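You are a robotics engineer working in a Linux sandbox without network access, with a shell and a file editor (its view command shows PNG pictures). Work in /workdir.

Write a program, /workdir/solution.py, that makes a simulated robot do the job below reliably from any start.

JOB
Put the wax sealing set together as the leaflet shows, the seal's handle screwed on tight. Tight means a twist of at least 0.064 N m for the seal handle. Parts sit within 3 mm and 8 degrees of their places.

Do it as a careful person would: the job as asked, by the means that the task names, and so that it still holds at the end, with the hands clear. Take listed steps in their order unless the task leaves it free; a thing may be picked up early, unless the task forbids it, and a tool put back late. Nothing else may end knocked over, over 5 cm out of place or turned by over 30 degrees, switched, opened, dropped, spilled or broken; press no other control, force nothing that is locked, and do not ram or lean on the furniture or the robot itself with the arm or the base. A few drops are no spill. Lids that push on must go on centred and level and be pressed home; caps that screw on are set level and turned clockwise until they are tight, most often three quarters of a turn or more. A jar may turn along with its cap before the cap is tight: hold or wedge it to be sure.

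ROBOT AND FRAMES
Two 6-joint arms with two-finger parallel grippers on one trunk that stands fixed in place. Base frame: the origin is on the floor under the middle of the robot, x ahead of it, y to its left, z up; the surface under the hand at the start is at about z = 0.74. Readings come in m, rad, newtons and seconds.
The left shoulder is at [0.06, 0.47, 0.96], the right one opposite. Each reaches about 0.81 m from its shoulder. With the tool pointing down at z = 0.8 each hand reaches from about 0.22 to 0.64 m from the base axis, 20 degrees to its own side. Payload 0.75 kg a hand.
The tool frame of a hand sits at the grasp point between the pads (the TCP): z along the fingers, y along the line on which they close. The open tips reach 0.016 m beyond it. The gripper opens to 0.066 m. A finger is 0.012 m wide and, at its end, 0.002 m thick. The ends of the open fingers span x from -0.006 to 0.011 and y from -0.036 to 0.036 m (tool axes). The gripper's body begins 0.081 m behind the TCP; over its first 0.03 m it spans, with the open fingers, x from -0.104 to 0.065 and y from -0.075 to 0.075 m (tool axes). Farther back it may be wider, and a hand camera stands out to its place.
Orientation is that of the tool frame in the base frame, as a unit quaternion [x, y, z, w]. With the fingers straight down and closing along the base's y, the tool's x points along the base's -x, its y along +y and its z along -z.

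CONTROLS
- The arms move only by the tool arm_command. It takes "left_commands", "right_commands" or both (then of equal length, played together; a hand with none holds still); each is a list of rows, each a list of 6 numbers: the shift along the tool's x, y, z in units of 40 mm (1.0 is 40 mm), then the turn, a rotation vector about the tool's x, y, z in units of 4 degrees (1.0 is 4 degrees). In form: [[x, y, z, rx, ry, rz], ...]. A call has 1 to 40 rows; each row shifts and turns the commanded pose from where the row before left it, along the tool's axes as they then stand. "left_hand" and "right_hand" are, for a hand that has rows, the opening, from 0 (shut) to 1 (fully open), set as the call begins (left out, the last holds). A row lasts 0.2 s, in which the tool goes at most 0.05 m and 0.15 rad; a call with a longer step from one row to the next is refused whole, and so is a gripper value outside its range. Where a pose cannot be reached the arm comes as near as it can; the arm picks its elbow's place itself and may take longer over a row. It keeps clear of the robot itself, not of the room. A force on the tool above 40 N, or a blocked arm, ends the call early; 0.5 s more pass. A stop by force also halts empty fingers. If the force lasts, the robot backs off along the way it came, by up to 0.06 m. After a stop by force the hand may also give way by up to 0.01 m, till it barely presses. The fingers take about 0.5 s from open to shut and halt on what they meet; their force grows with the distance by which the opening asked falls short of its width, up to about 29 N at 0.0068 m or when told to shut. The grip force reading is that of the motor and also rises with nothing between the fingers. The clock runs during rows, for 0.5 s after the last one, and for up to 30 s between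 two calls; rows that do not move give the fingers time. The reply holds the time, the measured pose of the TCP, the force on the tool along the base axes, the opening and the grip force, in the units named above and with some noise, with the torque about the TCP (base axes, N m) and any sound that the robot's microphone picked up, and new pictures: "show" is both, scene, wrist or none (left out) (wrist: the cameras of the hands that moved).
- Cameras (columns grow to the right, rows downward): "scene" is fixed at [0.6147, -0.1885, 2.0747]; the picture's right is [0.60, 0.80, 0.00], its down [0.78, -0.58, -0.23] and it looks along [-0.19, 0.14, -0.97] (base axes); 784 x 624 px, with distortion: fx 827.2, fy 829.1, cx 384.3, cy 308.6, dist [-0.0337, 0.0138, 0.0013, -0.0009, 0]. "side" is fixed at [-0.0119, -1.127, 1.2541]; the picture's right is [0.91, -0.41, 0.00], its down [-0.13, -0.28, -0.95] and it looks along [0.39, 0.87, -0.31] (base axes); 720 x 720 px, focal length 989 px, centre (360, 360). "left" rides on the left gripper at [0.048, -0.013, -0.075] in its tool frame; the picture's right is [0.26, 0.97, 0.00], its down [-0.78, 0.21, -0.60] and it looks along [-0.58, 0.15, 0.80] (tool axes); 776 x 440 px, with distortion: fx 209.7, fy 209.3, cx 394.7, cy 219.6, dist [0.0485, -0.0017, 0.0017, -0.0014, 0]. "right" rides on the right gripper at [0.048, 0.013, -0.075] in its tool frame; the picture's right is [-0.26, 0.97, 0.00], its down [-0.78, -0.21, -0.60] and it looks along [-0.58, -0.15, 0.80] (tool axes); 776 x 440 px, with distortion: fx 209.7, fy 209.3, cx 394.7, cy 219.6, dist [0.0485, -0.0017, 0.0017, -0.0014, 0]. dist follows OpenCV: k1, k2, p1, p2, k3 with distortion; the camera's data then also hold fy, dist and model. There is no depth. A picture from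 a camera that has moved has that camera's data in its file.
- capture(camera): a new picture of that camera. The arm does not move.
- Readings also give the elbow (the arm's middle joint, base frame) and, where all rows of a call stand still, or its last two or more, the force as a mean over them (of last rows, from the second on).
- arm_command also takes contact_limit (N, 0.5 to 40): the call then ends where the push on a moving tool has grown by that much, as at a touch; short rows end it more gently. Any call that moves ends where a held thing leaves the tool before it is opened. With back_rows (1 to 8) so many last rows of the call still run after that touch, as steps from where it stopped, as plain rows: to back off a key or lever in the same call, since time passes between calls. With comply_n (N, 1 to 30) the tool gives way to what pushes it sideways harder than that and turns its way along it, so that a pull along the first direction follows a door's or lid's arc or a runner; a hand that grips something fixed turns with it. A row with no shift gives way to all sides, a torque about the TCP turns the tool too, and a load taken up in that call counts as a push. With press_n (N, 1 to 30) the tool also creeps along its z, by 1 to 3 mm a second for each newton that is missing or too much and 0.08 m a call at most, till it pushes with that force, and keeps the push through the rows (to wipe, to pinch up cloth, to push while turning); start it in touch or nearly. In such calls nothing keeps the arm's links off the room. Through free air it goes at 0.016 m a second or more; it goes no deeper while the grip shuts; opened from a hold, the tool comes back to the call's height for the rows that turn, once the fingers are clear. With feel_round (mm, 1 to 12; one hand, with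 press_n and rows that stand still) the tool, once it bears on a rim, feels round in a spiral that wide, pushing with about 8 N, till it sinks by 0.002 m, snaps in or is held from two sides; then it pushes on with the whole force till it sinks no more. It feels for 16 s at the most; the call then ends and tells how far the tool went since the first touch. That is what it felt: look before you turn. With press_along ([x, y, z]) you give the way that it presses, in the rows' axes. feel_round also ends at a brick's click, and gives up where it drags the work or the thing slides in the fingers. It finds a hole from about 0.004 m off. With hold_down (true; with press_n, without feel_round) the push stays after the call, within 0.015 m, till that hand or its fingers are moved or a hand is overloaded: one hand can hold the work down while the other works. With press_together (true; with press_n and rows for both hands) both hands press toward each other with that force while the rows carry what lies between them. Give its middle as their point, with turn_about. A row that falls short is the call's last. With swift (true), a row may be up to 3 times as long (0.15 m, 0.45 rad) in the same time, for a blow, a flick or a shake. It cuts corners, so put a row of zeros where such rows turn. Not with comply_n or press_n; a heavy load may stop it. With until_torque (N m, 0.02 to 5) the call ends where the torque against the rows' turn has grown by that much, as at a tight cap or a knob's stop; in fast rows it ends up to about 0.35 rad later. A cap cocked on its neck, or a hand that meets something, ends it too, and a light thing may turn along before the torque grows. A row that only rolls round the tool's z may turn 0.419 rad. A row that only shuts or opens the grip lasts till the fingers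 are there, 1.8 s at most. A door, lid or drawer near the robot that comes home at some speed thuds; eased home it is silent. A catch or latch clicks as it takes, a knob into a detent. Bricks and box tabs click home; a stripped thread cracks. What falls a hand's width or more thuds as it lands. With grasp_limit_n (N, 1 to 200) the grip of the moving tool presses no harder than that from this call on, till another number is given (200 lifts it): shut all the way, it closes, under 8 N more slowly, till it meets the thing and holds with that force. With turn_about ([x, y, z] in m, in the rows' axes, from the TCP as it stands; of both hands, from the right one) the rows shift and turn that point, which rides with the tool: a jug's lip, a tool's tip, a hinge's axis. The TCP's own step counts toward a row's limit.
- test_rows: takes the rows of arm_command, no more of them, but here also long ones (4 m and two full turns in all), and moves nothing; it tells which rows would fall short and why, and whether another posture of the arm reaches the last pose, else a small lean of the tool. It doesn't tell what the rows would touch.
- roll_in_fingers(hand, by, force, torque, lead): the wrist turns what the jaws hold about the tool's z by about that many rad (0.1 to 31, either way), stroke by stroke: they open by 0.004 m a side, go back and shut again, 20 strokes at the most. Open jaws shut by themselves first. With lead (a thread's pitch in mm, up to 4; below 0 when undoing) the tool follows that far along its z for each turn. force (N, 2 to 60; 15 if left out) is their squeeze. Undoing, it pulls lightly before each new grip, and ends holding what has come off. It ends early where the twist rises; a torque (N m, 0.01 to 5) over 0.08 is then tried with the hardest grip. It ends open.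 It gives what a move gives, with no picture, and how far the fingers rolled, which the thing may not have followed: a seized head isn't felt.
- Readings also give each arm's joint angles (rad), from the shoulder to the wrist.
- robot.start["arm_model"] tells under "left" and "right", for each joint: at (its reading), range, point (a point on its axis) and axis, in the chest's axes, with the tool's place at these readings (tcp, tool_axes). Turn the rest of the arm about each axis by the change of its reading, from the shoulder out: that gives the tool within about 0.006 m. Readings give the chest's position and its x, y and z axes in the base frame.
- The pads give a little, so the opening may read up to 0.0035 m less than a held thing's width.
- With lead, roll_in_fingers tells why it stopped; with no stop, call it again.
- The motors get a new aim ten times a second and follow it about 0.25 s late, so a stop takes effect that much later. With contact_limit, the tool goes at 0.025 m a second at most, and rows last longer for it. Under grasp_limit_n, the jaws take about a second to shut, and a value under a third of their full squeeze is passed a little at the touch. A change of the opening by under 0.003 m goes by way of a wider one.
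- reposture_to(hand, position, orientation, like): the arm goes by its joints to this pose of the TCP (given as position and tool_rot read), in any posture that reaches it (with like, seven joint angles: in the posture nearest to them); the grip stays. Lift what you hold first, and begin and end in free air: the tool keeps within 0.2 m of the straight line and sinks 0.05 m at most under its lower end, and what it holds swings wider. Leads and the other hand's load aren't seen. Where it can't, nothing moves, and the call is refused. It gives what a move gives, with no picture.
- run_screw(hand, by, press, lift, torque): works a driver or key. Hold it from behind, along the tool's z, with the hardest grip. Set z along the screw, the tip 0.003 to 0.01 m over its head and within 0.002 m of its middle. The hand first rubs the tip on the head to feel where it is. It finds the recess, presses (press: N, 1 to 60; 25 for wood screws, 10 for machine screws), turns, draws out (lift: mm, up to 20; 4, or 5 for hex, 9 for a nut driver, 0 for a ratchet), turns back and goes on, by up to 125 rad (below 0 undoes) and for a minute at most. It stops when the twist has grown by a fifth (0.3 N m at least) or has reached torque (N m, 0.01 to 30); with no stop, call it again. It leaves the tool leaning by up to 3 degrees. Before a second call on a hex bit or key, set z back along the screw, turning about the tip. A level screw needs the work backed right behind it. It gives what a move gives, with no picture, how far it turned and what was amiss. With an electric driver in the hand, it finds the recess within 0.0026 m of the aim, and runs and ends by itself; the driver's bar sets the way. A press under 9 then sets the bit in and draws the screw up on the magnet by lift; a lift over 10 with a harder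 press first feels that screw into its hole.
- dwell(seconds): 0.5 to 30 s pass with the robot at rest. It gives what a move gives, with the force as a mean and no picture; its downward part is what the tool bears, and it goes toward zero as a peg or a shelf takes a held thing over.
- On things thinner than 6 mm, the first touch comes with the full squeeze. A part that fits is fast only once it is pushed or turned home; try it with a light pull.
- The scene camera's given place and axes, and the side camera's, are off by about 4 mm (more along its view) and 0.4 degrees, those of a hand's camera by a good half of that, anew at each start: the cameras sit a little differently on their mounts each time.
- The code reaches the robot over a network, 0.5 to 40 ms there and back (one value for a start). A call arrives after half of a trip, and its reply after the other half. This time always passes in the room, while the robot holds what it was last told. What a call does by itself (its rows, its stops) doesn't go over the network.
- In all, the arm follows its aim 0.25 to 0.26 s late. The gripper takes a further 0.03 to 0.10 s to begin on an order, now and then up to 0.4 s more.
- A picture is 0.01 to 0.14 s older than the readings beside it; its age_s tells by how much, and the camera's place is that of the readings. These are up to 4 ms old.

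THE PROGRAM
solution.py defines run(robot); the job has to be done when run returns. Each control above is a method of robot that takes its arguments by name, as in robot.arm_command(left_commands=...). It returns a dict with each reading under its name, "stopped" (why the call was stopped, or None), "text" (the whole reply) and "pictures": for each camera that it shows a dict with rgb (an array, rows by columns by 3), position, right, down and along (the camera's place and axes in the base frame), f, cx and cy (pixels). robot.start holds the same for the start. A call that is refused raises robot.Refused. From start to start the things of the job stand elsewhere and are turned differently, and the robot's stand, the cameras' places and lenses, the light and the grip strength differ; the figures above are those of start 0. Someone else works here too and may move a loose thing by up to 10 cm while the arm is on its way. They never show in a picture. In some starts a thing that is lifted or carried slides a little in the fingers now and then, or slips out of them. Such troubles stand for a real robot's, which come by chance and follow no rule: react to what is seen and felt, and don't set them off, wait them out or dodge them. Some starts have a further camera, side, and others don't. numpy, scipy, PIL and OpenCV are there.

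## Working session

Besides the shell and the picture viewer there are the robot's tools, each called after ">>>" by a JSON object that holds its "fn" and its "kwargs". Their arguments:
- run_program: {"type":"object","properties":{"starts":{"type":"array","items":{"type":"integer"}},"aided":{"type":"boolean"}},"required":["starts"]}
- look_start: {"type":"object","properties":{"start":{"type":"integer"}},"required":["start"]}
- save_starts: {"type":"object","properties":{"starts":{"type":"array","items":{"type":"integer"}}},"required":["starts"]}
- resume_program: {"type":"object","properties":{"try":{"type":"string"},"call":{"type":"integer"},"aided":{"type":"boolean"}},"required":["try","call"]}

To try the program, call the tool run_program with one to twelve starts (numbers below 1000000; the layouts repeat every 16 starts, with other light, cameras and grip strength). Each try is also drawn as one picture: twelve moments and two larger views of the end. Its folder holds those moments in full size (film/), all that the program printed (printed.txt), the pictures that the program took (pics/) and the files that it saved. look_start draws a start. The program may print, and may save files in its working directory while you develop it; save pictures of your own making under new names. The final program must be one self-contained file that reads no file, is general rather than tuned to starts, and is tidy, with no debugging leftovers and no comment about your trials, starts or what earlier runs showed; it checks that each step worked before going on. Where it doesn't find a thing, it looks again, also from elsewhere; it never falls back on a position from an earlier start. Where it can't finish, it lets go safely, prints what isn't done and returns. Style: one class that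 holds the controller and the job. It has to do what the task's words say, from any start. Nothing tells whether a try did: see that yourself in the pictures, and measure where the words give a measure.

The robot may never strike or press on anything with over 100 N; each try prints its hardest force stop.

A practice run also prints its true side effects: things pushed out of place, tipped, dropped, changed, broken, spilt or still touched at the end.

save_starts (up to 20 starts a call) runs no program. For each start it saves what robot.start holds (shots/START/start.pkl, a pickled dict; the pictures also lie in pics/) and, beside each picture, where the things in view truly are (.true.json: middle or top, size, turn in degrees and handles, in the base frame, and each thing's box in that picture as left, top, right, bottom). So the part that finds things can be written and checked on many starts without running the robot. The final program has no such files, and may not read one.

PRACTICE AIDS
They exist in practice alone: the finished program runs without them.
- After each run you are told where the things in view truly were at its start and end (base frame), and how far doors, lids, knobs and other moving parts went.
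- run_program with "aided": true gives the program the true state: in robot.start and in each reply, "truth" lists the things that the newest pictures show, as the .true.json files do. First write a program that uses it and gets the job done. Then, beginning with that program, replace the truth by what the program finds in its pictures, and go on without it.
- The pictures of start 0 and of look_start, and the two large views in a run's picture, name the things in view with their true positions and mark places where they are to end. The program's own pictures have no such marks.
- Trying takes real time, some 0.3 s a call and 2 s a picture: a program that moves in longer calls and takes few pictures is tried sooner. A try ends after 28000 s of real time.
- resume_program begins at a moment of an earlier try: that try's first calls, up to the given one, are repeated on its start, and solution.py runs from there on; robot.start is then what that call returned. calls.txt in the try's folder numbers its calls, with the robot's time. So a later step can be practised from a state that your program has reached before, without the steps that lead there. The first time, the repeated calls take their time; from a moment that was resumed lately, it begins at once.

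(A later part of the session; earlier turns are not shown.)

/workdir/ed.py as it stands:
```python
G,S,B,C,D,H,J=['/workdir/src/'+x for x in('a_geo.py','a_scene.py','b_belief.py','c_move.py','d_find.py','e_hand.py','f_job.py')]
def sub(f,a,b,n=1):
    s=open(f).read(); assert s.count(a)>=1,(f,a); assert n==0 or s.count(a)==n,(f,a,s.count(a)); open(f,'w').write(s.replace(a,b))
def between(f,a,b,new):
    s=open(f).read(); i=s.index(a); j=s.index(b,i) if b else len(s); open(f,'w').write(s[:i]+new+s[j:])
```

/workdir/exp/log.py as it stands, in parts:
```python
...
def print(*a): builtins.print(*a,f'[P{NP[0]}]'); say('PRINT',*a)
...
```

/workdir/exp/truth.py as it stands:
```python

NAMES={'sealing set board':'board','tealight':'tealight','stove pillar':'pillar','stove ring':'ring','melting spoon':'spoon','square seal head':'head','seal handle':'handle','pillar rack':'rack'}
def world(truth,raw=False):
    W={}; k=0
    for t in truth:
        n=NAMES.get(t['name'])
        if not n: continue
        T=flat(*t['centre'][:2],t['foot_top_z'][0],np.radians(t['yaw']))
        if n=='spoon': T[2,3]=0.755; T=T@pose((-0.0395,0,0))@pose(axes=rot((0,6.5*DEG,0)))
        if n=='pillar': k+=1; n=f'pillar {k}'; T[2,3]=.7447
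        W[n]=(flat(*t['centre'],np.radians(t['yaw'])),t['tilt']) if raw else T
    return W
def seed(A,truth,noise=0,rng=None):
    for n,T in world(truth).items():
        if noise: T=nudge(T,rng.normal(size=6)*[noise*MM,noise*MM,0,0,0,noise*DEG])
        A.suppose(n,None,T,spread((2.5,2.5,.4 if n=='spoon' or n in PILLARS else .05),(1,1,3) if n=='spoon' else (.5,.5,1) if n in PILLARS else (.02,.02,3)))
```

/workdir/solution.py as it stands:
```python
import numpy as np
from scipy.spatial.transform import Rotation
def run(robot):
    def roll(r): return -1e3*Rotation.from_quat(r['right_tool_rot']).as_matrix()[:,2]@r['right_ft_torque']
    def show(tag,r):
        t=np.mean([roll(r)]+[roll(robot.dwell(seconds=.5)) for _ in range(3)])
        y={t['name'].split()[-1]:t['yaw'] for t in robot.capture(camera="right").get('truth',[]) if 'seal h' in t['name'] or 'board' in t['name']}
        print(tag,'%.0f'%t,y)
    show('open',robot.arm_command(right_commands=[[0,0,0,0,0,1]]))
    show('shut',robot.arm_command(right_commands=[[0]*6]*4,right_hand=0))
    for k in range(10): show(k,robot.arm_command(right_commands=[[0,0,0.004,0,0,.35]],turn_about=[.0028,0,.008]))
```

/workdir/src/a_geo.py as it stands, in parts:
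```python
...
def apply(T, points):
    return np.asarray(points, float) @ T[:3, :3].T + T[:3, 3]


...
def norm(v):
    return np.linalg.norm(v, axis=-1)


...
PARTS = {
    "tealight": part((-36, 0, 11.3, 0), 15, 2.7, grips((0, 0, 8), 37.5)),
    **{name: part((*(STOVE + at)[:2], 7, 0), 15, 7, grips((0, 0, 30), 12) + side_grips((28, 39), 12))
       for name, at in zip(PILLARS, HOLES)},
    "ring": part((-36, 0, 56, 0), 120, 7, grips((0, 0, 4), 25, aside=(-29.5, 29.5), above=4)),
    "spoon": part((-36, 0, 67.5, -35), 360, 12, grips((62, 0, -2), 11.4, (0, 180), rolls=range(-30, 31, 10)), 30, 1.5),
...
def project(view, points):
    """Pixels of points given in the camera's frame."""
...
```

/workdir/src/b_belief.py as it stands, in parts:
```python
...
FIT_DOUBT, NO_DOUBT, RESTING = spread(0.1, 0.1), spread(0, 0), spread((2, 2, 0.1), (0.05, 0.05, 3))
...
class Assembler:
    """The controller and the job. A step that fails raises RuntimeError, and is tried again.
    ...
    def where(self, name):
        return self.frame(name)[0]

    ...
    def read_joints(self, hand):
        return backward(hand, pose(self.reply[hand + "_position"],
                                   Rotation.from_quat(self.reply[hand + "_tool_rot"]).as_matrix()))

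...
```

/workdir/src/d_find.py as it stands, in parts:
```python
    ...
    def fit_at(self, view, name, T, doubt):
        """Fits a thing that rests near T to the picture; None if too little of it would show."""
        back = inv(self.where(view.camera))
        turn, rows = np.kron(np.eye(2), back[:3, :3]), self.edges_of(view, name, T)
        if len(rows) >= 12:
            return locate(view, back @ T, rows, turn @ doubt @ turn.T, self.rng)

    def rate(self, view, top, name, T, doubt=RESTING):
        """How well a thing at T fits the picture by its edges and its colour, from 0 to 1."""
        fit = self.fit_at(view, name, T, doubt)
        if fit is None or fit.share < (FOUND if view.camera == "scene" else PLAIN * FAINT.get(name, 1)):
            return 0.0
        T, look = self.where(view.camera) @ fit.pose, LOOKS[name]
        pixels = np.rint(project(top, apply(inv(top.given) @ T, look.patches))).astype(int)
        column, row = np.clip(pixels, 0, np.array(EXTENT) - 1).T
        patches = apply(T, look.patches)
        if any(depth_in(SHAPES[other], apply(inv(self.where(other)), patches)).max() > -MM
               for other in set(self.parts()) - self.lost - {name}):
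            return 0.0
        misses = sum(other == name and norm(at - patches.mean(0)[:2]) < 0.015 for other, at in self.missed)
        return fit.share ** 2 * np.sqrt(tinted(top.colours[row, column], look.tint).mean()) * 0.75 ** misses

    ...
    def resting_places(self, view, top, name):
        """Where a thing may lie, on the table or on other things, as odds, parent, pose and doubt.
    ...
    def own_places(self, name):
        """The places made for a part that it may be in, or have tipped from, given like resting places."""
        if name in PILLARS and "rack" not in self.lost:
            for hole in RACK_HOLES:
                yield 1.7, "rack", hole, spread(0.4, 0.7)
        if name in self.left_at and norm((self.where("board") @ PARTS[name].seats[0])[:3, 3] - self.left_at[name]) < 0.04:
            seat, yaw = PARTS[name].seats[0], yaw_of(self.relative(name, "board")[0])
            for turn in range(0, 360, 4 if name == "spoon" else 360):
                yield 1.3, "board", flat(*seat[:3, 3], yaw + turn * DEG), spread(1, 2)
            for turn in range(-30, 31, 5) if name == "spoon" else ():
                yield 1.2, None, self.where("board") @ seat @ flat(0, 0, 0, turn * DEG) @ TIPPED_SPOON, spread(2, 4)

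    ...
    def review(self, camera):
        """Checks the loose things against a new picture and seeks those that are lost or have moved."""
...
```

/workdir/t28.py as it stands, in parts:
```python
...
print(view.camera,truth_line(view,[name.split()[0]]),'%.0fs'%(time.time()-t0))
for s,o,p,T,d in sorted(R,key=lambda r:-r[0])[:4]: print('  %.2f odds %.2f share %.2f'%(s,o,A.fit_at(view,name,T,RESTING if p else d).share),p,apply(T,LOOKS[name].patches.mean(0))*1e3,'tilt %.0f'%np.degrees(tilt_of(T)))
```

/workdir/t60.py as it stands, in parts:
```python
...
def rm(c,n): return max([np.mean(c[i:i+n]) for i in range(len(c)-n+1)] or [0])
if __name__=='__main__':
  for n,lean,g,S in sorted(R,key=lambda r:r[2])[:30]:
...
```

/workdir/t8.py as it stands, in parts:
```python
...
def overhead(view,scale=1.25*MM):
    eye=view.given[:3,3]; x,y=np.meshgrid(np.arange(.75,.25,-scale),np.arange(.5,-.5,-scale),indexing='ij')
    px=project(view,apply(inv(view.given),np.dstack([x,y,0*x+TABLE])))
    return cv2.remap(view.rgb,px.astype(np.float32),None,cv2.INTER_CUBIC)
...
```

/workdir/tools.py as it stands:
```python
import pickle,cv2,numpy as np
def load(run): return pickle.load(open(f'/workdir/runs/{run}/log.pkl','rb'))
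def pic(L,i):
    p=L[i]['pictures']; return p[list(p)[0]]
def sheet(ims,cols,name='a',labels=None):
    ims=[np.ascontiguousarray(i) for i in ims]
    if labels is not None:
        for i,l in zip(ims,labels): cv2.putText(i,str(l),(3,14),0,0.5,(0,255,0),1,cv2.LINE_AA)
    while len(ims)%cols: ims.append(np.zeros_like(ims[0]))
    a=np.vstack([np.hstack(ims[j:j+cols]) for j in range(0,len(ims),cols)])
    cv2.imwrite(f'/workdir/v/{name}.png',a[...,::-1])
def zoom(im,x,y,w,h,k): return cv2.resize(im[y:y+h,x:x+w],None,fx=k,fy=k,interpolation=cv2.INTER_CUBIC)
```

View /workdir/v/b.png

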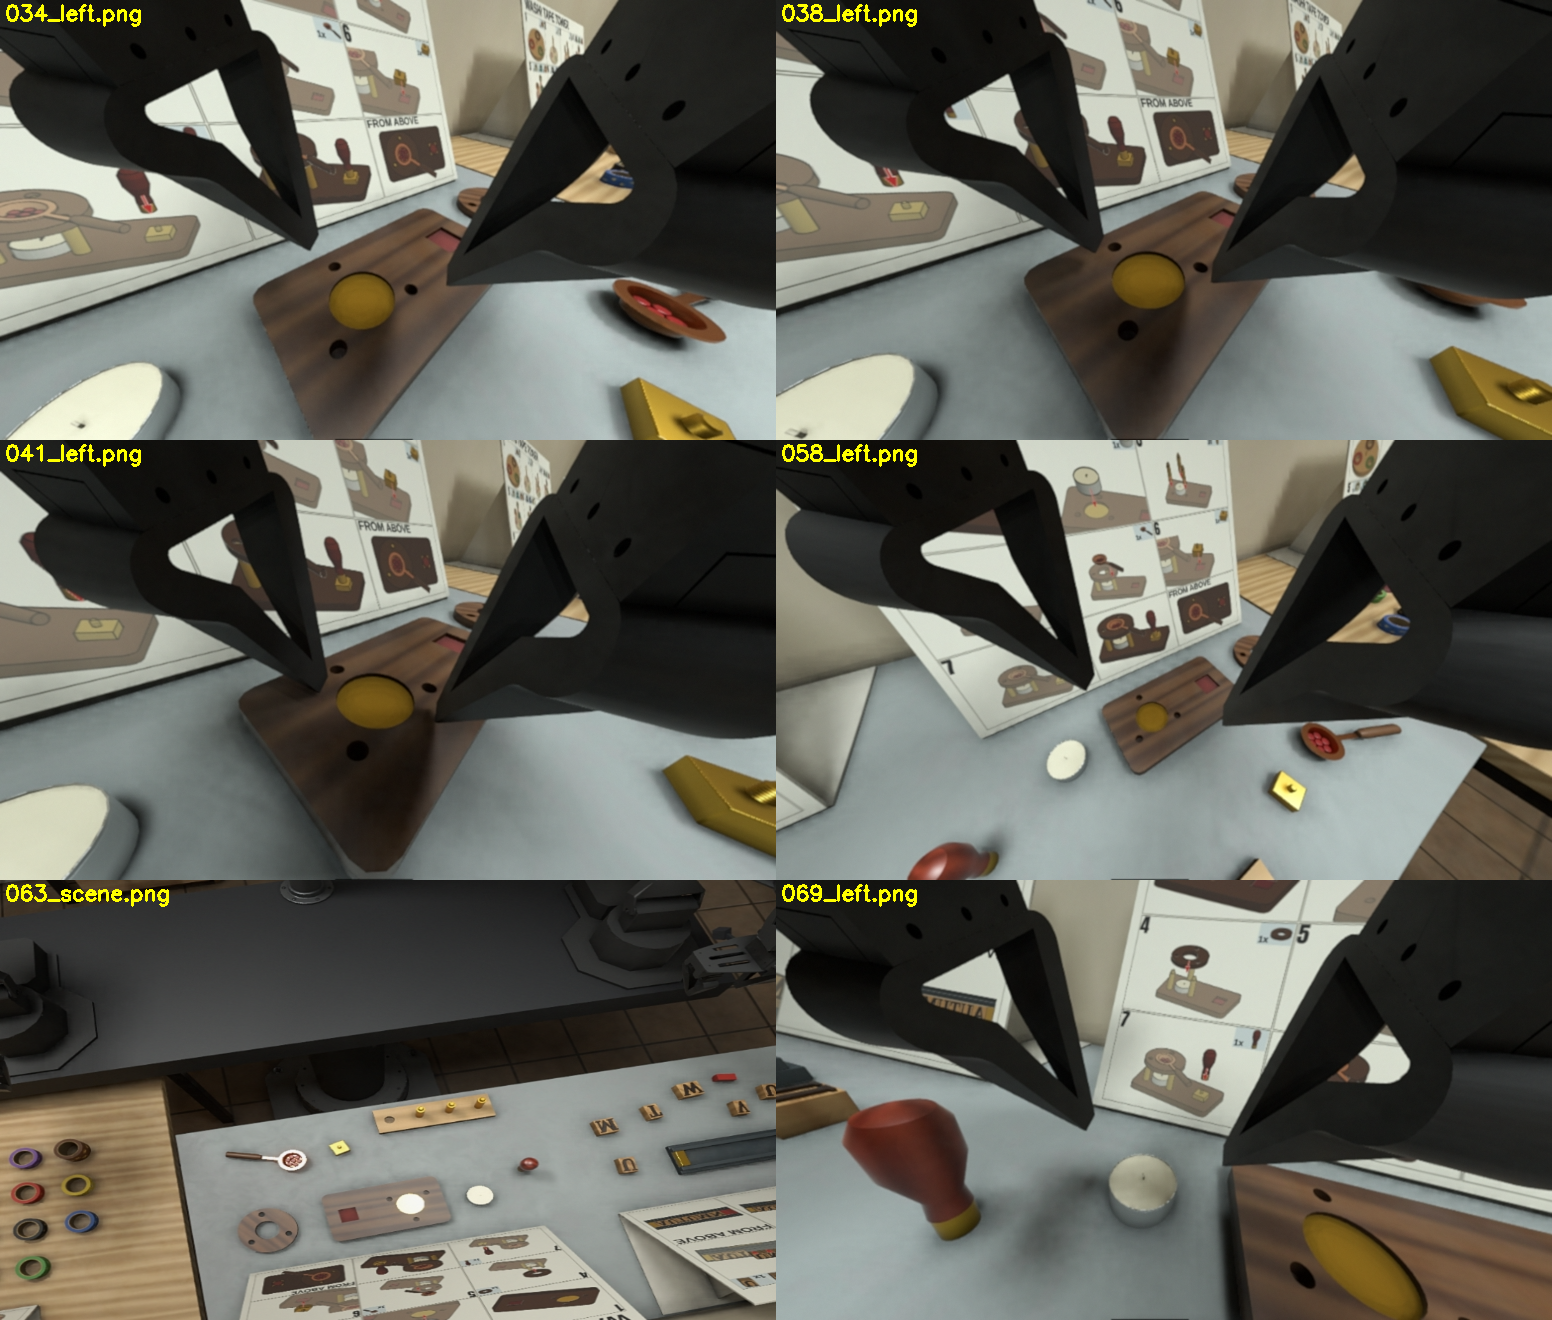

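>>> {"fn": "resume_program", "kwargs": {"try": "043_start303", "call": 674, "aided": true}}

```text
start 303: the program ran to its end; ended at 911 s after 60 calls; force stops 0; side effects: wax handle is still touched; picture: runs/044_start303/film.png
truly, at the start (base frame, m): sealing set board middle [0.506, -0.06, 0.747], turned -84.0 degrees; tealight middle [0.505, 0.115, 0.747], turned -136.0 degrees; stove pillar middle [0.367, 0.095, 0.773], turned -78.0 degrees; stove pillar middle [0.376, 0.05, 0.773], turned -78.0 degrees; stove pillar middle [0.386, 0.005, 0.773], turned -78.0 degrees; stove ring middle [0.517, -0.236, 0.745], turned -168.0 degrees; melting spoon middle [0.356, -0.201, 0.748], turned -97.0 degrees; square seal head middle [0.571, 0.228, 0.75], turned -52.0 degrees; seal handle middle [0.418, -0.235, 0.773], turned 20.0 degrees; daisy washi roll middle [0.379, -0.454, 0.747], turned -90.0 degrees; starry washi roll middle [0.452, -0.454, 0.747], turned -90.0 degrees; maple washi roll middle [0.306, -0.454, 0.755], turned -90.0 degrees; pillar rack middle [0.381, 0.027, 0.746], turned -78.0 degrees; maple washi roll middle [0.379, -0.527, 0.747], turned -90.0 degrees; starry washi roll middle [0.452, -0.527, 0.747], turned -90.0 degrees; spotted washi roll middle [0.306, -0.527, 0.747], turned -90.0 degrees
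truly, at the end (base frame, m): sealing set board middle [0.509, -0.059, 0.747], turned -87.0 degrees; tealight middle [0.507, -0.024, 0.759], turned -144.0 degrees; stove pillar middle [0.538, -0.021, 0.775], turned -98.0 degrees; stove pillar middle [0.493, -0.05, 0.775], turned -86.0 degrees; stove pillar middle [0.49, 0.003, 0.775], turned -70.0 degrees; stove ring middle [0.507, -0.023, 0.801], turned 154.0 degrees; melting spoon middle [0.487, -0.058, 0.805], turned -122.0 degrees; square seal head middle [0.512, -0.113, 0.761], turned 179.0 degrees; seal handle middle [0.512, -0.113, 0.797], turned 11.0 degrees; sealing set leaflet middle [0.696, -0.031, 0.873], turned -90.0 degrees; pillar rack middle [0.377, 0.026, 0.746], turned -77.0 degrees; letter-w type block middle [0.376, 0.483, 0.752], turned -86.0 degrees; locking wedge middle [0.361, 0.55, 0.75], turned -10.0 degrees; letter-t type block middle [0.411, 0.41, 0.752], turned -85.0 degrees; letter-v type block middle [0.431, 0.545, 0.752], turned -95.0 degrees; letter-m type block middle [0.426, 0.33, 0.752], turned -87.0 degrees
open 18 {'board': -84.0, 'head': -177.0, 'handle': 14.0}
shut -12 {'board': -84.0, 'head': -177.0, 'handle': 14.0}
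0 99 {'board': -84.0, 'head': -177.0, 'handle': 14.0}
1 175 {'board': -84.0, 'head': -177.0, 'handle': 14.0}
2 219 {'board': -84.0, 'head': -177.0, 'handle': 14.0}
3 232 {'board': -84.0, 'head': -177.0, 'handle': 14.0}
4 284 {'board': -84.0, 'head': -177.0, 'handle': 14.0}
5 354 {'board': -84.0, 'head': -178.0, 'handle': 14.0}
6 356 {'board': -85.0, 'head': -178.0, 'handle': 13.0}
7 343 {'board': -86.0, 'head': -179.0, 'handle': 12.0}
8 360 {'board': -87.0, 'head': 180.0, 'handle': 11.0}
9 421 {'board': -87.0, 'head': 179.0, 'handle': 11.0}
```

```bash
cd /workdir; cp old/solution_043.py solution.py; cat dev.py | head -40; cat t48.py; ls shots | wc -l; ls shots | tr '\n' ' '; cat runs/043_start306/pics/006_scene.json; echo; cat runs/043_start306/pics/034_left.json
```

```text
import glob,pickle,json,time,sys
exec(''.join(open(f).read() for f in sorted(glob.glob('/workdir/src/*.py'))))
from tools import *
np.set_printoptions(precision=2,suppress=True,linewidth=170)
exec(open('/workdir/exp/truth.py').read())
def draw(A,view,k=2,box=None,mask=True):
    im=cv2.resize(view.rgb,None,fx=k,fy=k,interpolation=cv2.INTER_CUBIC); back=inv(A.where(view.camera))
    if mask:
        m=cv2.resize(view.masked,None,fx=k,fy=k,interpolation=cv2.INTER_NEAREST); im[(cv2.dilate(m,np.ones((3,3)))-m)>0]=(80,80,255)
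    for n in A.parts():
        rows=A.edges_of(view,n)
        for p in project(view,apply(back@A.where(n),rows[:,0])): cv2.circle(im,tuple(np.int32(((p+.5)*k-.5)*16)),10,(0,255,255),-1,cv2.LINE_AA,4)
    if box is not None: im=im[int(box[1]*k):int((box[1]+box[3])*k),int(box[0]*k):int((box[0]+box[2])*k)]
    return im if view.camera=='scene' else im[::-1,::-1]
from snap import *
import time
run=sys.argv[1]; name=sys.argv[2]
for n in map(int,sys.argv[3:]):
    A,v=snap(run,n); A.lost.add(name); A.take_in(v); top=overhead(v,A.where(v.camera)); t=time.time()
    rated=[(odds*A.rate(v,top,name,A.where(p)@T,RESTING if p else d),odds,p,T) for odds,p,T,d in [*A.own_places(name),*A.resting_places(v,top,name)]]
    print(n,v.camera,truth_line(v,[name]),'%.1fs'%(time.time()-t),name in A.left_at)
    for s,o,p,T in sorted(rated,key=lambda r:-r[0])[:3]:
        if s: print('    %.2f %.2f'%(s,o),p,(apply(T,(0,0,.01))*1e3).round(),'yaw',np.degrees(np.arctan2(T[1,2],T[0,2])).round(),'tilt',np.degrees(tilt_of(T)).round())
36
0 1 10 11 12 13 14 15 16 17 18 19 2 20 21 22 23 24 25 26 27 28 29 3 30 31 32 33 34 35 4 5 6 7 8 9 {"position": [0.6073, -0.0509, 1.6962], "right": [0.2169, 0.9762, 0.0], "down": [0.9247, -0.2055, -0.3204], "along": [-0.3127, 0.0695, -0.9473], "f": 669.0, "cx": 384.3, "cy": 308.6, "fy": 670.5, "dist": [-0.0337, 0.0138, 0.0013, -0.0009, 0], "model": "radial", "age_s": 0.022}
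{"position": [0.4433, 0.0531, 0.8645], "right": [0.5878, 0.8024, -0.1032], "down": [0.5099, -0.2684, 0.8172], "along": [0.628, -0.533, -0.567], "f": 209.7, "cx": 394.7, "cy": 219.6, "fy": 209.3, "dist": [0.0485, -0.0017, 0.0017, -0.0014, 0], "model": "radial", "age_s": 0.02}
```

```bash
cd /workdir; export OMP_NUM_THREADS=1 OPENBLAS_NUM_THREADS=1; cat > t61.py <<'E'
from dev import *
def pic(f):
    p=json.load(open(f.replace('.png','.json'))); p['rgb']=cv2.imread(f)[...,::-1].copy(); return p
class Fake:
    Refused=KeyError
    def __init__(s,start): s.start=start
    def dwell(s,**k): return s.start
    def capture(s,**k): return s.start
def parked(f):
    st=dict(pickle.load(open('/workdir/shots/0/start.pkl','rb'))); st['pictures']={'scene':pic(f)}
    for h,s in SIDES.items(): st[h+'_position']=[.26,.465*s,.99]; st[h+'_tool_rot']=[0,1,0,0]
    return Assembler(Fake(st))
if __name__=='__main__':
    A=parked('runs/043_start306/pics/006_scene.png'); A.review('scene'); print(A.lost,A.where('tealight')[:3,3])
    v=A.capture('scene'); top=overhead(v,A.where('scene')); name='tealight'; A.lost.add(name); del A.local[name]
    rated=[(odds*A.rate(v,top,name,A.where(p)@T,RESTING if p else d),odds,p,T,d) for odds,p,T,d in [*A.own_places(name),*A.resting_places(v,top,name)]]
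    for s,o,p,T,d in sorted(rated,key=lambda r:-r[0])[:5]:
        fit=A.fit_at(v,name,T,d); px=np.rint(project(top,apply(inv(top.given)@T,LOOKS[name].patches))).astype(int)
        print('%.2f odds %.2f share %.2f'%(s,o,fit.share),(T[:3,3]*1e3).round(),top.colours[px[:,1],px[:,0]].mean(0),top.rgb[px[:,1],px[:,0]].mean(0))
E
python t61.py
```

```text
set() [0.51 0.01 0.75]
0.58 odds 0.60 share 1.00 [510.   6. 752.] [ 0.02 -0.    0.42] [246.38 247.12 239.88]
0.53 odds 1.00 share 0.74 [523. 108. 740.] [ 0.04 -0.06  0.4 ] [242.88 240.62 221.12]
0.46 odds 0.50 share 0.97 [509.   7. 740.] [ 0.02 -0.    0.42] [246.38 247.12 239.88]
0.01 odds 0.50 share 0.55 [ 522. -193.  740.] [ 0.01 -0.   -0.39] [105.5  108.12 105.38]
0.00 odds 0.75 share 0.60 [432. 323. 740.] [ 0.23 -0.29 -0.49] [121.62  97.88  69.88]
```

>>> {"fn": "save_starts", "kwargs": {"starts": [1000,1001,1002,1003,1004,1005,1006,1007,1008,1009,1010,1011,1012,1013,1014,1015,1016,1017,1018,1019]}}

```text
shots/1000: start.pkl, pics/000_scene.true.json, pics/000_right.true.json, pics/000_left.true.json, pics/000_side.true.json
shots/1001: start.pkl, pics/000_scene.true.json, pics/000_right.true.json, pics/000_left.true.json, pics/000_side.true.json
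shots/1002: start.pkl, pics/000_scene.true.json, pics/000_right.true.json, pics/000_left.true.json, pics/000_side.true.json
shots/1003: start.pkl, pics/000_scene.true.json, pics/000_right.true.json, pics/000_left.true.json, pics/000_side.true.json
shots/1004: start.pkl, pics/000_scene.true.json, pics/000_right.true.json, pics/000_left.true.json, pics/000_side.true.json
shots/1005: start.pkl, pics/000_scene.true.json, pics/000_right.true.json, pics/000_left.true.json, pics/000_side.true.json
shots/1006: start.pkl, pics/000_scene.true.json, pics/000_right.true.json, pics/000_left.true.json, pics/000_side.true.json
shots/1007: start.pkl, pics/000_scene.true.json, pics/000_right.true.json, pics/000_left.true.json, pics/000_side.true.json
shots/1008: start.pkl, pics/000_scene.true.json, pics/000_right.true.json, pics/000_left.true.json, pics/000_side.true.json
shots/1009: start.pkl, pics/000_scene.true.json, pics/000_right.true.json, pics/000_left.true.json, pics/000_side.true.json
shots/1010: start.pkl, pics/000_scene.true.json, pics/000_right.true.json, pics/000_left.true.json, pics/000_side.true.json
shots/1011: start.pkl, pics/000_scene.true.json, pics/000_right.true.json, pics/000_left.true.json, pics/000_side.true.json
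shots/1012: start.pkl, pics/000_scene.true.json, pics/000_right.true.json, pics/000_left.true.json, pics/000_side.true.json
shots/1013: start.pkl, pics/000_scene.true.json, pics/000_right.true.json, pics/000_left.true.json, pics/000_side.true.json
shots/1014: start.pkl, pics/000_scene.true.json, pics/000_right.true.json, pics/000_left.true.json, pics/000_side.true.json
shots/1015: start.pkl, pics/000_scene.true.json, pics/000_right.true.json, pics/000_left.true.json, pics/000_side.true.json
shots/1016: start.pkl, pics/000_scene.true.json, pics/000_right.true.json, pics/000_left.true.json, pics/000_side.true.json
shots/1017: start.pkl, pics/000_scene.true.json, pics/000_right.true.json, pics/000_left.true.json, pics/000_side.true.json
shots/1018: start.pkl, pics/000_scene.true.json, pics/000_right.true.json, pics/000_left.true.json, pics/000_side.true.json
shots/1019: start.pkl, pics/000_scene.true.json, pics/000_right.true.json, pics/000_left.true.json, pics/000_side.true.json
```

```bash
cd /workdir; python - <<'E'
from ed import *
sub(D,'''    def rate(self, view, top, name, T, doubt=RESTING):
        """How well a thing at T fits the picture by its edges and its colour, from 0 to 1."""
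''','''    def off_seat(self, name, point):
        """How far a point lies from a part's place on the board."""
        return norm((self.where("board") @ PARTS[name].seats[0])[:3, 3] - point) if "board" in self.local else np.inf

    def rate(self, view, top, name, T, doubt=RESTING):
        """How well a thing at T fits the picture by its edges and its colour, from 0 to 1.

        The scene camera cannot tell the tealight from its empty brass recess, which may glare just as white.
        """
        if name == "tealight" and view.camera == "scene" and self.off_seat(name, T[:3, 3]) < 0.02:
            return 0.0
''')
sub(D,'''norm((self.where("board") @ PARTS[name].seats[0])[:3, 3] - self.left_at[name]) < 0.04:''','''self.off_seat(name, self.left_at[name]) < 0.04:''')
E
export OMP_NUM_THREADS=1 OPENBLAS_NUM_THREADS=1; python t61.py; head -c 500 shots/1000/pics/000_scene.true.json
```

```text
set() [0.52 0.11 0.74]
0.64 odds 1.00 share 0.79 [523. 110. 740.] [ 0.04 -0.06  0.4 ] [242.88 240.25 221.12]
0.01 odds 0.50 share 0.54 [ 529. -187.  740.] [ 0.06 -0.02 -0.24] [128.   124.62 119.12]
0.01 odds 0.60 share 0.70 [ 398. -131.  741.] [ 0.23 -0.05 -0.03] [193.38 162.62 151.75]
0.00 odds 0.74 share 0.60 [432. 324. 740.] [ 0.22 -0.27 -0.47] [123.25 100.    73.  ]
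0.00 odds 0.50 share 0.67 [ 451. -448.  740.] [ 0.17 -0.19 -0.91] [71.38 61.   47.38]
{"time_s": 0.0, "things": [{"name": "sealing set board", "centre": [0.49, -0.105, 0.747], "size": [0.17, 0.092, 0.014], "yaw": -106.0, "tilt": 0, "foot_top_z": [0.74, 0.754], "box": [449, 237, 564, 382]}, {"name": "tealight", "centre": [0.484, 0.145, 0.747], "size": [0.038, 0.038, 0.015], "yaw": 52.0, "tilt": 0, "foot_top_z": [0.74, 0.755], "box": [371, 150, 399, 180]}, {"name": "stove pillar", "centre": [0.347, 0.055, 0.773], "size": [0.012, 0.012, 0.056], "yaw": -83.0, "tilt": 0, "foot_top_z":
```

>>> {"fn": "save_starts", "kwargs": {"starts": [1020,1021,1022,1023,1024,1025,1026,1027,1028,1029,1030,1031,1032,1033,1034,1035,1036,1037,1038,1039]}}

```text
shots/1020: start.pkl, pics/000_scene.true.json, pics/000_right.true.json, pics/000_left.true.json, pics/000_side.true.json
shots/1021: start.pkl, pics/000_scene.true.json, pics/000_right.true.json, pics/000_left.true.json, pics/000_side.true.json
shots/1022: start.pkl, pics/000_scene.true.json, pics/000_right.true.json, pics/000_left.true.json, pics/000_side.true.json
shots/1023: start.pkl, pics/000_scene.true.json, pics/000_right.true.json, pics/000_left.true.json, pics/000_side.true.json
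shots/1024: start.pkl, pics/000_scene.true.json, pics/000_right.true.json, pics/000_left.true.json, pics/000_side.true.json
shots/1025: start.pkl, pics/000_scene.true.json, pics/000_right.true.json, pics/000_left.true.json, pics/000_side.true.json
shots/1026: start.pkl, pics/000_scene.true.json, pics/000_right.true.json, pics/000_left.true.json, pics/000_side.true.json
shots/1027: start.pkl, pics/000_scene.true.json, pics/000_right.true.json, pics/000_left.true.json, pics/000_side.true.json
shots/1028: start.pkl, pics/000_scene.true.json, pics/000_right.true.json, pics/000_left.true.json, pics/000_side.true.json
shots/1029: start.pkl, pics/000_scene.true.json, pics/000_right.true.json, pics/000_left.true.json, pics/000_side.true.json
shots/1030: start.pkl, pics/000_scene.true.json, pics/000_right.true.json, pics/000_left.true.json, pics/000_side.true.json
shots/1031: start.pkl, pics/000_scene.true.json, pics/000_right.true.json, pics/000_left.true.json, pics/000_side.true.json
shots/1032: start.pkl, pics/000_scene.true.json, pics/000_right.true.json, pics/000_left.true.json, pics/000_side.true.json
shots/1033: start.pkl, pics/000_scene.true.json, pics/000_right.true.json, pics/000_left.true.json, pics/000_side.true.json
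shots/1034: start.pkl, pics/000_scene.true.json, pics/000_right.true.json, pics/000_left.true.json, pics/000_side.true.json
shots/1035: start.pkl, pics/000_scene.true.json, pics/000_right.true.json, pics/000_left.true.json, pics/000_side.true.json
shots/1036: start.pkl, pics/000_scene.true.json, pics/000_right.true.json, pics/000_left.true.json, pics/000_side.true.json
shots/1037: start.pkl, pics/000_scene.true.json, pics/000_right.true.json, pics/000_left.true.json, pics/000_side.true.json
shots/1038: start.pkl, pics/000_scene.true.json, pics/000_right.true.json, pics/000_left.true.json, pics/000_side.true.json
shots/1039: start.pkl, pics/000_scene.true.json, pics/000_right.true.json, pics/000_left.true.json, pics/000_side.true.json
```

>>> {"fn": "save_starts", "kwargs": {"starts": [1040,1041,1042,1043,1044,1045,1046,1047,1048,1049,1050,1051,1052,1053,1054,1055,1056,1057,1058,1059]}}

```text
shots/1040: start.pkl, pics/000_scene.true.json, pics/000_right.true.json, pics/000_left.true.json, pics/000_side.true.json
shots/1041: start.pkl, pics/000_scene.true.json, pics/000_right.true.json, pics/000_left.true.json, pics/000_side.true.json
shots/1042: start.pkl, pics/000_scene.true.json, pics/000_right.true.json, pics/000_left.true.json, pics/000_side.true.json
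shots/1043: start.pkl, pics/000_scene.true.json, pics/000_right.true.json, pics/000_left.true.json, pics/000_side.true.json
shots/1044: start.pkl, pics/000_scene.true.json, pics/000_right.true.json, pics/000_left.true.json, pics/000_side.true.json
shots/1045: start.pkl, pics/000_scene.true.json, pics/000_right.true.json, pics/000_left.true.json, pics/000_side.true.json
shots/1046: start.pkl, pics/000_scene.true.json, pics/000_right.true.json, pics/000_left.true.json, pics/000_side.true.json
shots/1047: start.pkl, pics/000_scene.true.json, pics/000_right.true.json, pics/000_left.true.json, pics/000_side.true.json
shots/1048: start.pkl, pics/000_scene.true.json, pics/000_right.true.json, pics/000_left.true.json, pics/000_side.true.json
shots/1049: start.pkl, pics/000_scene.true.json, pics/000_right.true.json, pics/000_left.true.json, pics/000_side.true.json
shots/1050: start.pkl, pics/000_scene.true.json, pics/000_right.true.json, pics/000_left.true.json, pics/000_side.true.json
shots/1051: start.pkl, pics/000_scene.true.json, pics/000_right.true.json, pics/000_left.true.json, pics/000_side.true.json
shots/1052: start.pkl, pics/000_scene.true.json, pics/000_right.true.json, pics/000_left.true.json, pics/000_side.true.json
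shots/1053: start.pkl, pics/000_scene.true.json, pics/000_right.true.json, pics/000_left.true.json, pics/000_side.true.json
shots/1054: start.pkl, pics/000_scene.true.json, pics/000_right.true.json, pics/000_left.true.json, pics/000_side.true.json
shots/1055: start.pkl, pics/000_scene.true.json, pics/000_right.true.json, pics/000_left.true.json, pics/000_side.true.json
shots/1056: start.pkl, pics/000_scene.true.json, pics/000_right.true.json, pics/000_left.true.json, pics/000_side.true.json
shots/1057: start.pkl, pics/000_scene.true.json, pics/000_right.true.json, pics/000_left.true.json, pics/000_side.true.json
shots/1058: start.pkl, pics/000_scene.true.json, pics/000_right.true.json, pics/000_left.true.json, pics/000_side.true.json
shots/1059: start.pkl, pics/000_scene.true.json, pics/000_right.true.json, pics/000_left.true.json, pics/000_side.true.json
```

>>> {"fn": "save_starts", "kwargs": {"starts": [1060,1061,1062,1063,1064,1065,1066,1067,1068,1069,1070,1071,1072,1073,1074,1075,1076,1077,1078,1079]}}

```text
shots/1060: start.pkl, pics/000_scene.true.json, pics/000_right.true.json, pics/000_left.true.json, pics/000_side.true.json
shots/1061: start.pkl, pics/000_scene.true.json, pics/000_right.true.json, pics/000_left.true.json, pics/000_side.true.json
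shots/1062: start.pkl, pics/000_scene.true.json, pics/000_right.true.json, pics/000_left.true.json, pics/000_side.true.json
shots/1063: start.pkl, pics/000_scene.true.json, pics/000_right.true.json, pics/000_left.true.json, pics/000_side.true.json
shots/1064: start.pkl, pics/000_scene.true.json, pics/000_right.true.json, pics/000_left.true.json, pics/000_side.true.json
shots/1065: start.pkl, pics/000_scene.true.json, pics/000_right.true.json, pics/000_left.true.json, pics/000_side.true.json
shots/1066: start.pkl, pics/000_scene.true.json, pics/000_right.true.json, pics/000_left.true.json, pics/000_side.true.json
shots/1067: start.pkl, pics/000_scene.true.json, pics/000_right.true.json, pics/000_left.true.json, pics/000_side.true.json
shots/1068: start.pkl, pics/000_scene.true.json, pics/000_right.true.json, pics/000_left.true.json, pics/000_side.true.json
shots/1069: start.pkl, pics/000_scene.true.json, pics/000_right.true.json, pics/000_left.true.json, pics/000_side.true.json
shots/1070: start.pkl, pics/000_scene.true.json, pics/000_right.true.json, pics/000_left.true.json, pics/000_side.true.json
shots/1071: start.pkl, pics/000_scene.true.json, pics/000_right.true.json, pics/000_left.true.json, pics/000_side.true.json
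shots/1072: start.pkl, pics/000_scene.true.json, pics/000_right.true.json, pics/000_left.true.json, pics/000_side.true.json
shots/1073: start.pkl, pics/000_scene.true.json, pics/000_right.true.json, pics/000_left.true.json, pics/000_side.true.json
shots/1074: start.pkl, pics/000_scene.true.json, pics/000_right.true.json, pics/000_left.true.json, pics/000_side.true.json
shots/1075: start.pkl, pics/000_scene.true.json, pics/000_right.true.json, pics/000_left.true.json, pics/000_side.true.json
shots/1076: start.pkl, pics/000_scene.true.json, pics/000_right.true.json, pics/000_left.true.json, pics/000_side.true.json
shots/1077: start.pkl, pics/000_scene.true.json, pics/000_right.true.json, pics/000_left.true.json, pics/000_side.true.json
shots/1078: start.pkl, pics/000_scene.true.json, pics/000_right.true.json, pics/000_left.true.json, pics/000_side.true.json
shots/1079: start.pkl, pics/000_scene.true.json, pics/000_right.true.json, pics/000_left.true.json, pics/000_side.true.json
```

>>> {"fn": "save_starts", "kwargs": {"starts": [1080,1081,1082,1083,1084,1085,1086,1087,1088,1089,1090,1091,1092,1093,1094,1095,1096,1097,1098,1099]}}

```text
shots/1080: start.pkl, pics/000_scene.true.json, pics/000_right.true.json, pics/000_left.true.json, pics/000_side.true.json
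shots/1081: start.pkl, pics/000_scene.true.json, pics/000_right.true.json, pics/000_left.true.json, pics/000_side.true.json
shots/1082: start.pkl, pics/000_scene.true.json, pics/000_right.true.json, pics/000_left.true.json, pics/000_side.true.json
shots/1083: start.pkl, pics/000_scene.true.json, pics/000_right.true.json, pics/000_left.true.json, pics/000_side.true.json
shots/1084: start.pkl, pics/000_scene.true.json, pics/000_right.true.json, pics/000_left.true.json, pics/000_side.true.json
shots/1085: start.pkl, pics/000_scene.true.json, pics/000_right.true.json, pics/000_left.true.json, pics/000_side.true.json
shots/1086: start.pkl, pics/000_scene.true.json, pics/000_right.true.json, pics/000_left.true.json, pics/000_side.true.json
shots/1087: start.pkl, pics/000_scene.true.json, pics/000_right.true.json, pics/000_left.true.json, pics/000_side.true.json
shots/1088: start.pkl, pics/000_scene.true.json, pics/000_right.true.json, pics/000_left.true.json, pics/000_side.true.json
shots/1089: start.pkl, pics/000_scene.true.json, pics/000_right.true.json, pics/000_left.true.json, pics/000_side.true.json
shots/1090: start.pkl, pics/000_scene.true.json, pics/000_right.true.json, pics/000_left.true.json, pics/000_side.true.json
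shots/1091: start.pkl, pics/000_scene.true.json, pics/000_right.true.json, pics/000_left.true.json, pics/000_side.true.json
shots/1092: start.pkl, pics/000_scene.true.json, pics/000_right.true.json, pics/000_left.true.json, pics/000_side.true.json
shots/1093: start.pkl, pics/000_scene.true.json, pics/000_right.true.json, pics/000_left.true.json, pics/000_side.true.json
shots/1094: start.pkl, pics/000_scene.true.json, pics/000_right.true.json, pics/000_left.true.json, pics/000_side.true.json
shots/1095: start.pkl, pics/000_scene.true.json, pics/000_right.true.json, pics/000_left.true.json, pics/000_side.true.json
shots/1096: start.pkl, pics/000_scene.true.json, pics/000_right.true.json, pics/000_left.true.json, pics/000_side.true.json
shots/1097: start.pkl, pics/000_scene.true.json, pics/000_right.true.json, pics/000_left.true.json, pics/000_side.true.json
shots/1098: start.pkl, pics/000_scene.true.json, pics/000_right.true.json, pics/000_left.true.json, pics/000_side.true.json
shots/1099: start.pkl, pics/000_scene.true.json, pics/000_right.true.json, pics/000_left.true.json, pics/000_side.true.json
```

```bash
cd /workdir && ls && wc -l src/*.py && diff <(cat src/*.py) solution.py; cat t61.py
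```

```text
__pycache__
bias.py
brief.py
calib.py
dev.py
ed.py
exp
fr.py
kin.py
mk.sh
old
pics
runs
sh2.py
shares.py
shots
snap.py
solution.py
src
start0
t1.py
t10.py
t11.py
t12.py
t13.py
t14.py
t15.py
t16.py
t17.py
t18.py
t19.py
t2.py
t20.py
t21.py
t22.py
t23.py
t24.py
t25.py
t26.py
t27.py
t28.py
t29.py
t3.py
t30.py
t31.py
t32.py
t33.py
t34.py
t35.py
t36.py
t37.py
t38.py
t39.py
t4.py
t40.py
t41.py
t42.py
t43.py
t44.py
t45.py
t46.py
t47.py
t48.py
t49.py
t5.py
t50.py
t51.py
t52.py
t53.py
t54.py
t55.py
t6.py
t60.py
t61.py
t7.py
t8.py
t9.py
tools.py
v
  552 src/a_geo.py
  121 src/a_scene.py
  267 src/b_belief.py
  192 src/c_move.py
  180 src/d_find.py
  210 src/e_hand.py
  203 src/f_job.py
 1725 total
1146,1149d1145
<     def off_seat(self, name, point):
<         """How far a point lies from a part's place on the board."""
<         return norm((self.where("board") @ PARTS[name].seats[0])[:3, 3] - point) if "board" in self.local else np.inf
< 
1151,1156c1147
<         """How well a thing at T fits the picture by its edges and its colour, from 0 to 1.
< 
<         The scene camera cannot tell the tealight from its empty brass recess, which may glare just as white.
<         """
<         if name == "tealight" and view.camera == "scene" and self.off_seat(name, T[:3, 3]) < 0.02:
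<             return 0.0
---
>         """How well a thing at T fits the picture by its edges and its colour, from 0 to 1."""
1224c1215
<         if name in self.left_at and self.off_seat(name, self.left_at[name]) < 0.04:
---
>         if name in self.left_at and norm((self.where("board") @ PARTS[name].seats[0])[:3, 3] - self.left_at[name]) < 0.04:
from dev import *
def pic(f):
    p=json.load(open(f.replace('.png','.json'))); p['rgb']=cv2.imread(f)[...,::-1].copy(); return p
class Fake:
    Refused=KeyError
    def __init__(s,start): s.start=start
    def dwell(s,**k): return s.start
    def capture(s,**k): return s.start
def parked(f):
    st=dict(pickle.load(open('/workdir/shots/0/start.pkl','rb'))); st['pictures']={'scene':pic(f)}
    for h,s in SIDES.items(): st[h+'_position']=[.26,.465*s,.99]; st[h+'_tool_rot']=[0,1,0,0]
    return Assembler(Fake(st))
if __name__=='__main__':
    A=parked('runs/043_start306/pics/006_scene.png'); A.review('scene'); print(A.lost,A.where('tealight')[:3,3])
    v=A.capture('scene'); top=overhead(v,A.where('scene')); name='tealight'; A.lost.add(name); del A.local[name]
    rated=[(odds*A.rate(v,top,name,A.where(p)@T,RESTING if p else d),odds,p,T,d) for odds,p,T,d in [*A.own_places(name),*A.resting_places(v,top,name)]]
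    for s,o,p,T,d in sorted(rated,key=lambda r:-r[0])[:5]:
        fit=A.fit_at(v,name,T,d); px=np.rint(project(top,apply(inv(top.given)@T,LOOKS[name].patches))).astype(int)
        print('%.2f odds %.2f share %.2f'%(s,o,fit.share),(T[:3,3]*1e3).round(),top.colours[px[:,1],px[:,0]].mean(0),top.rgb[px[:,1],px[:,0]].mean(0))
```

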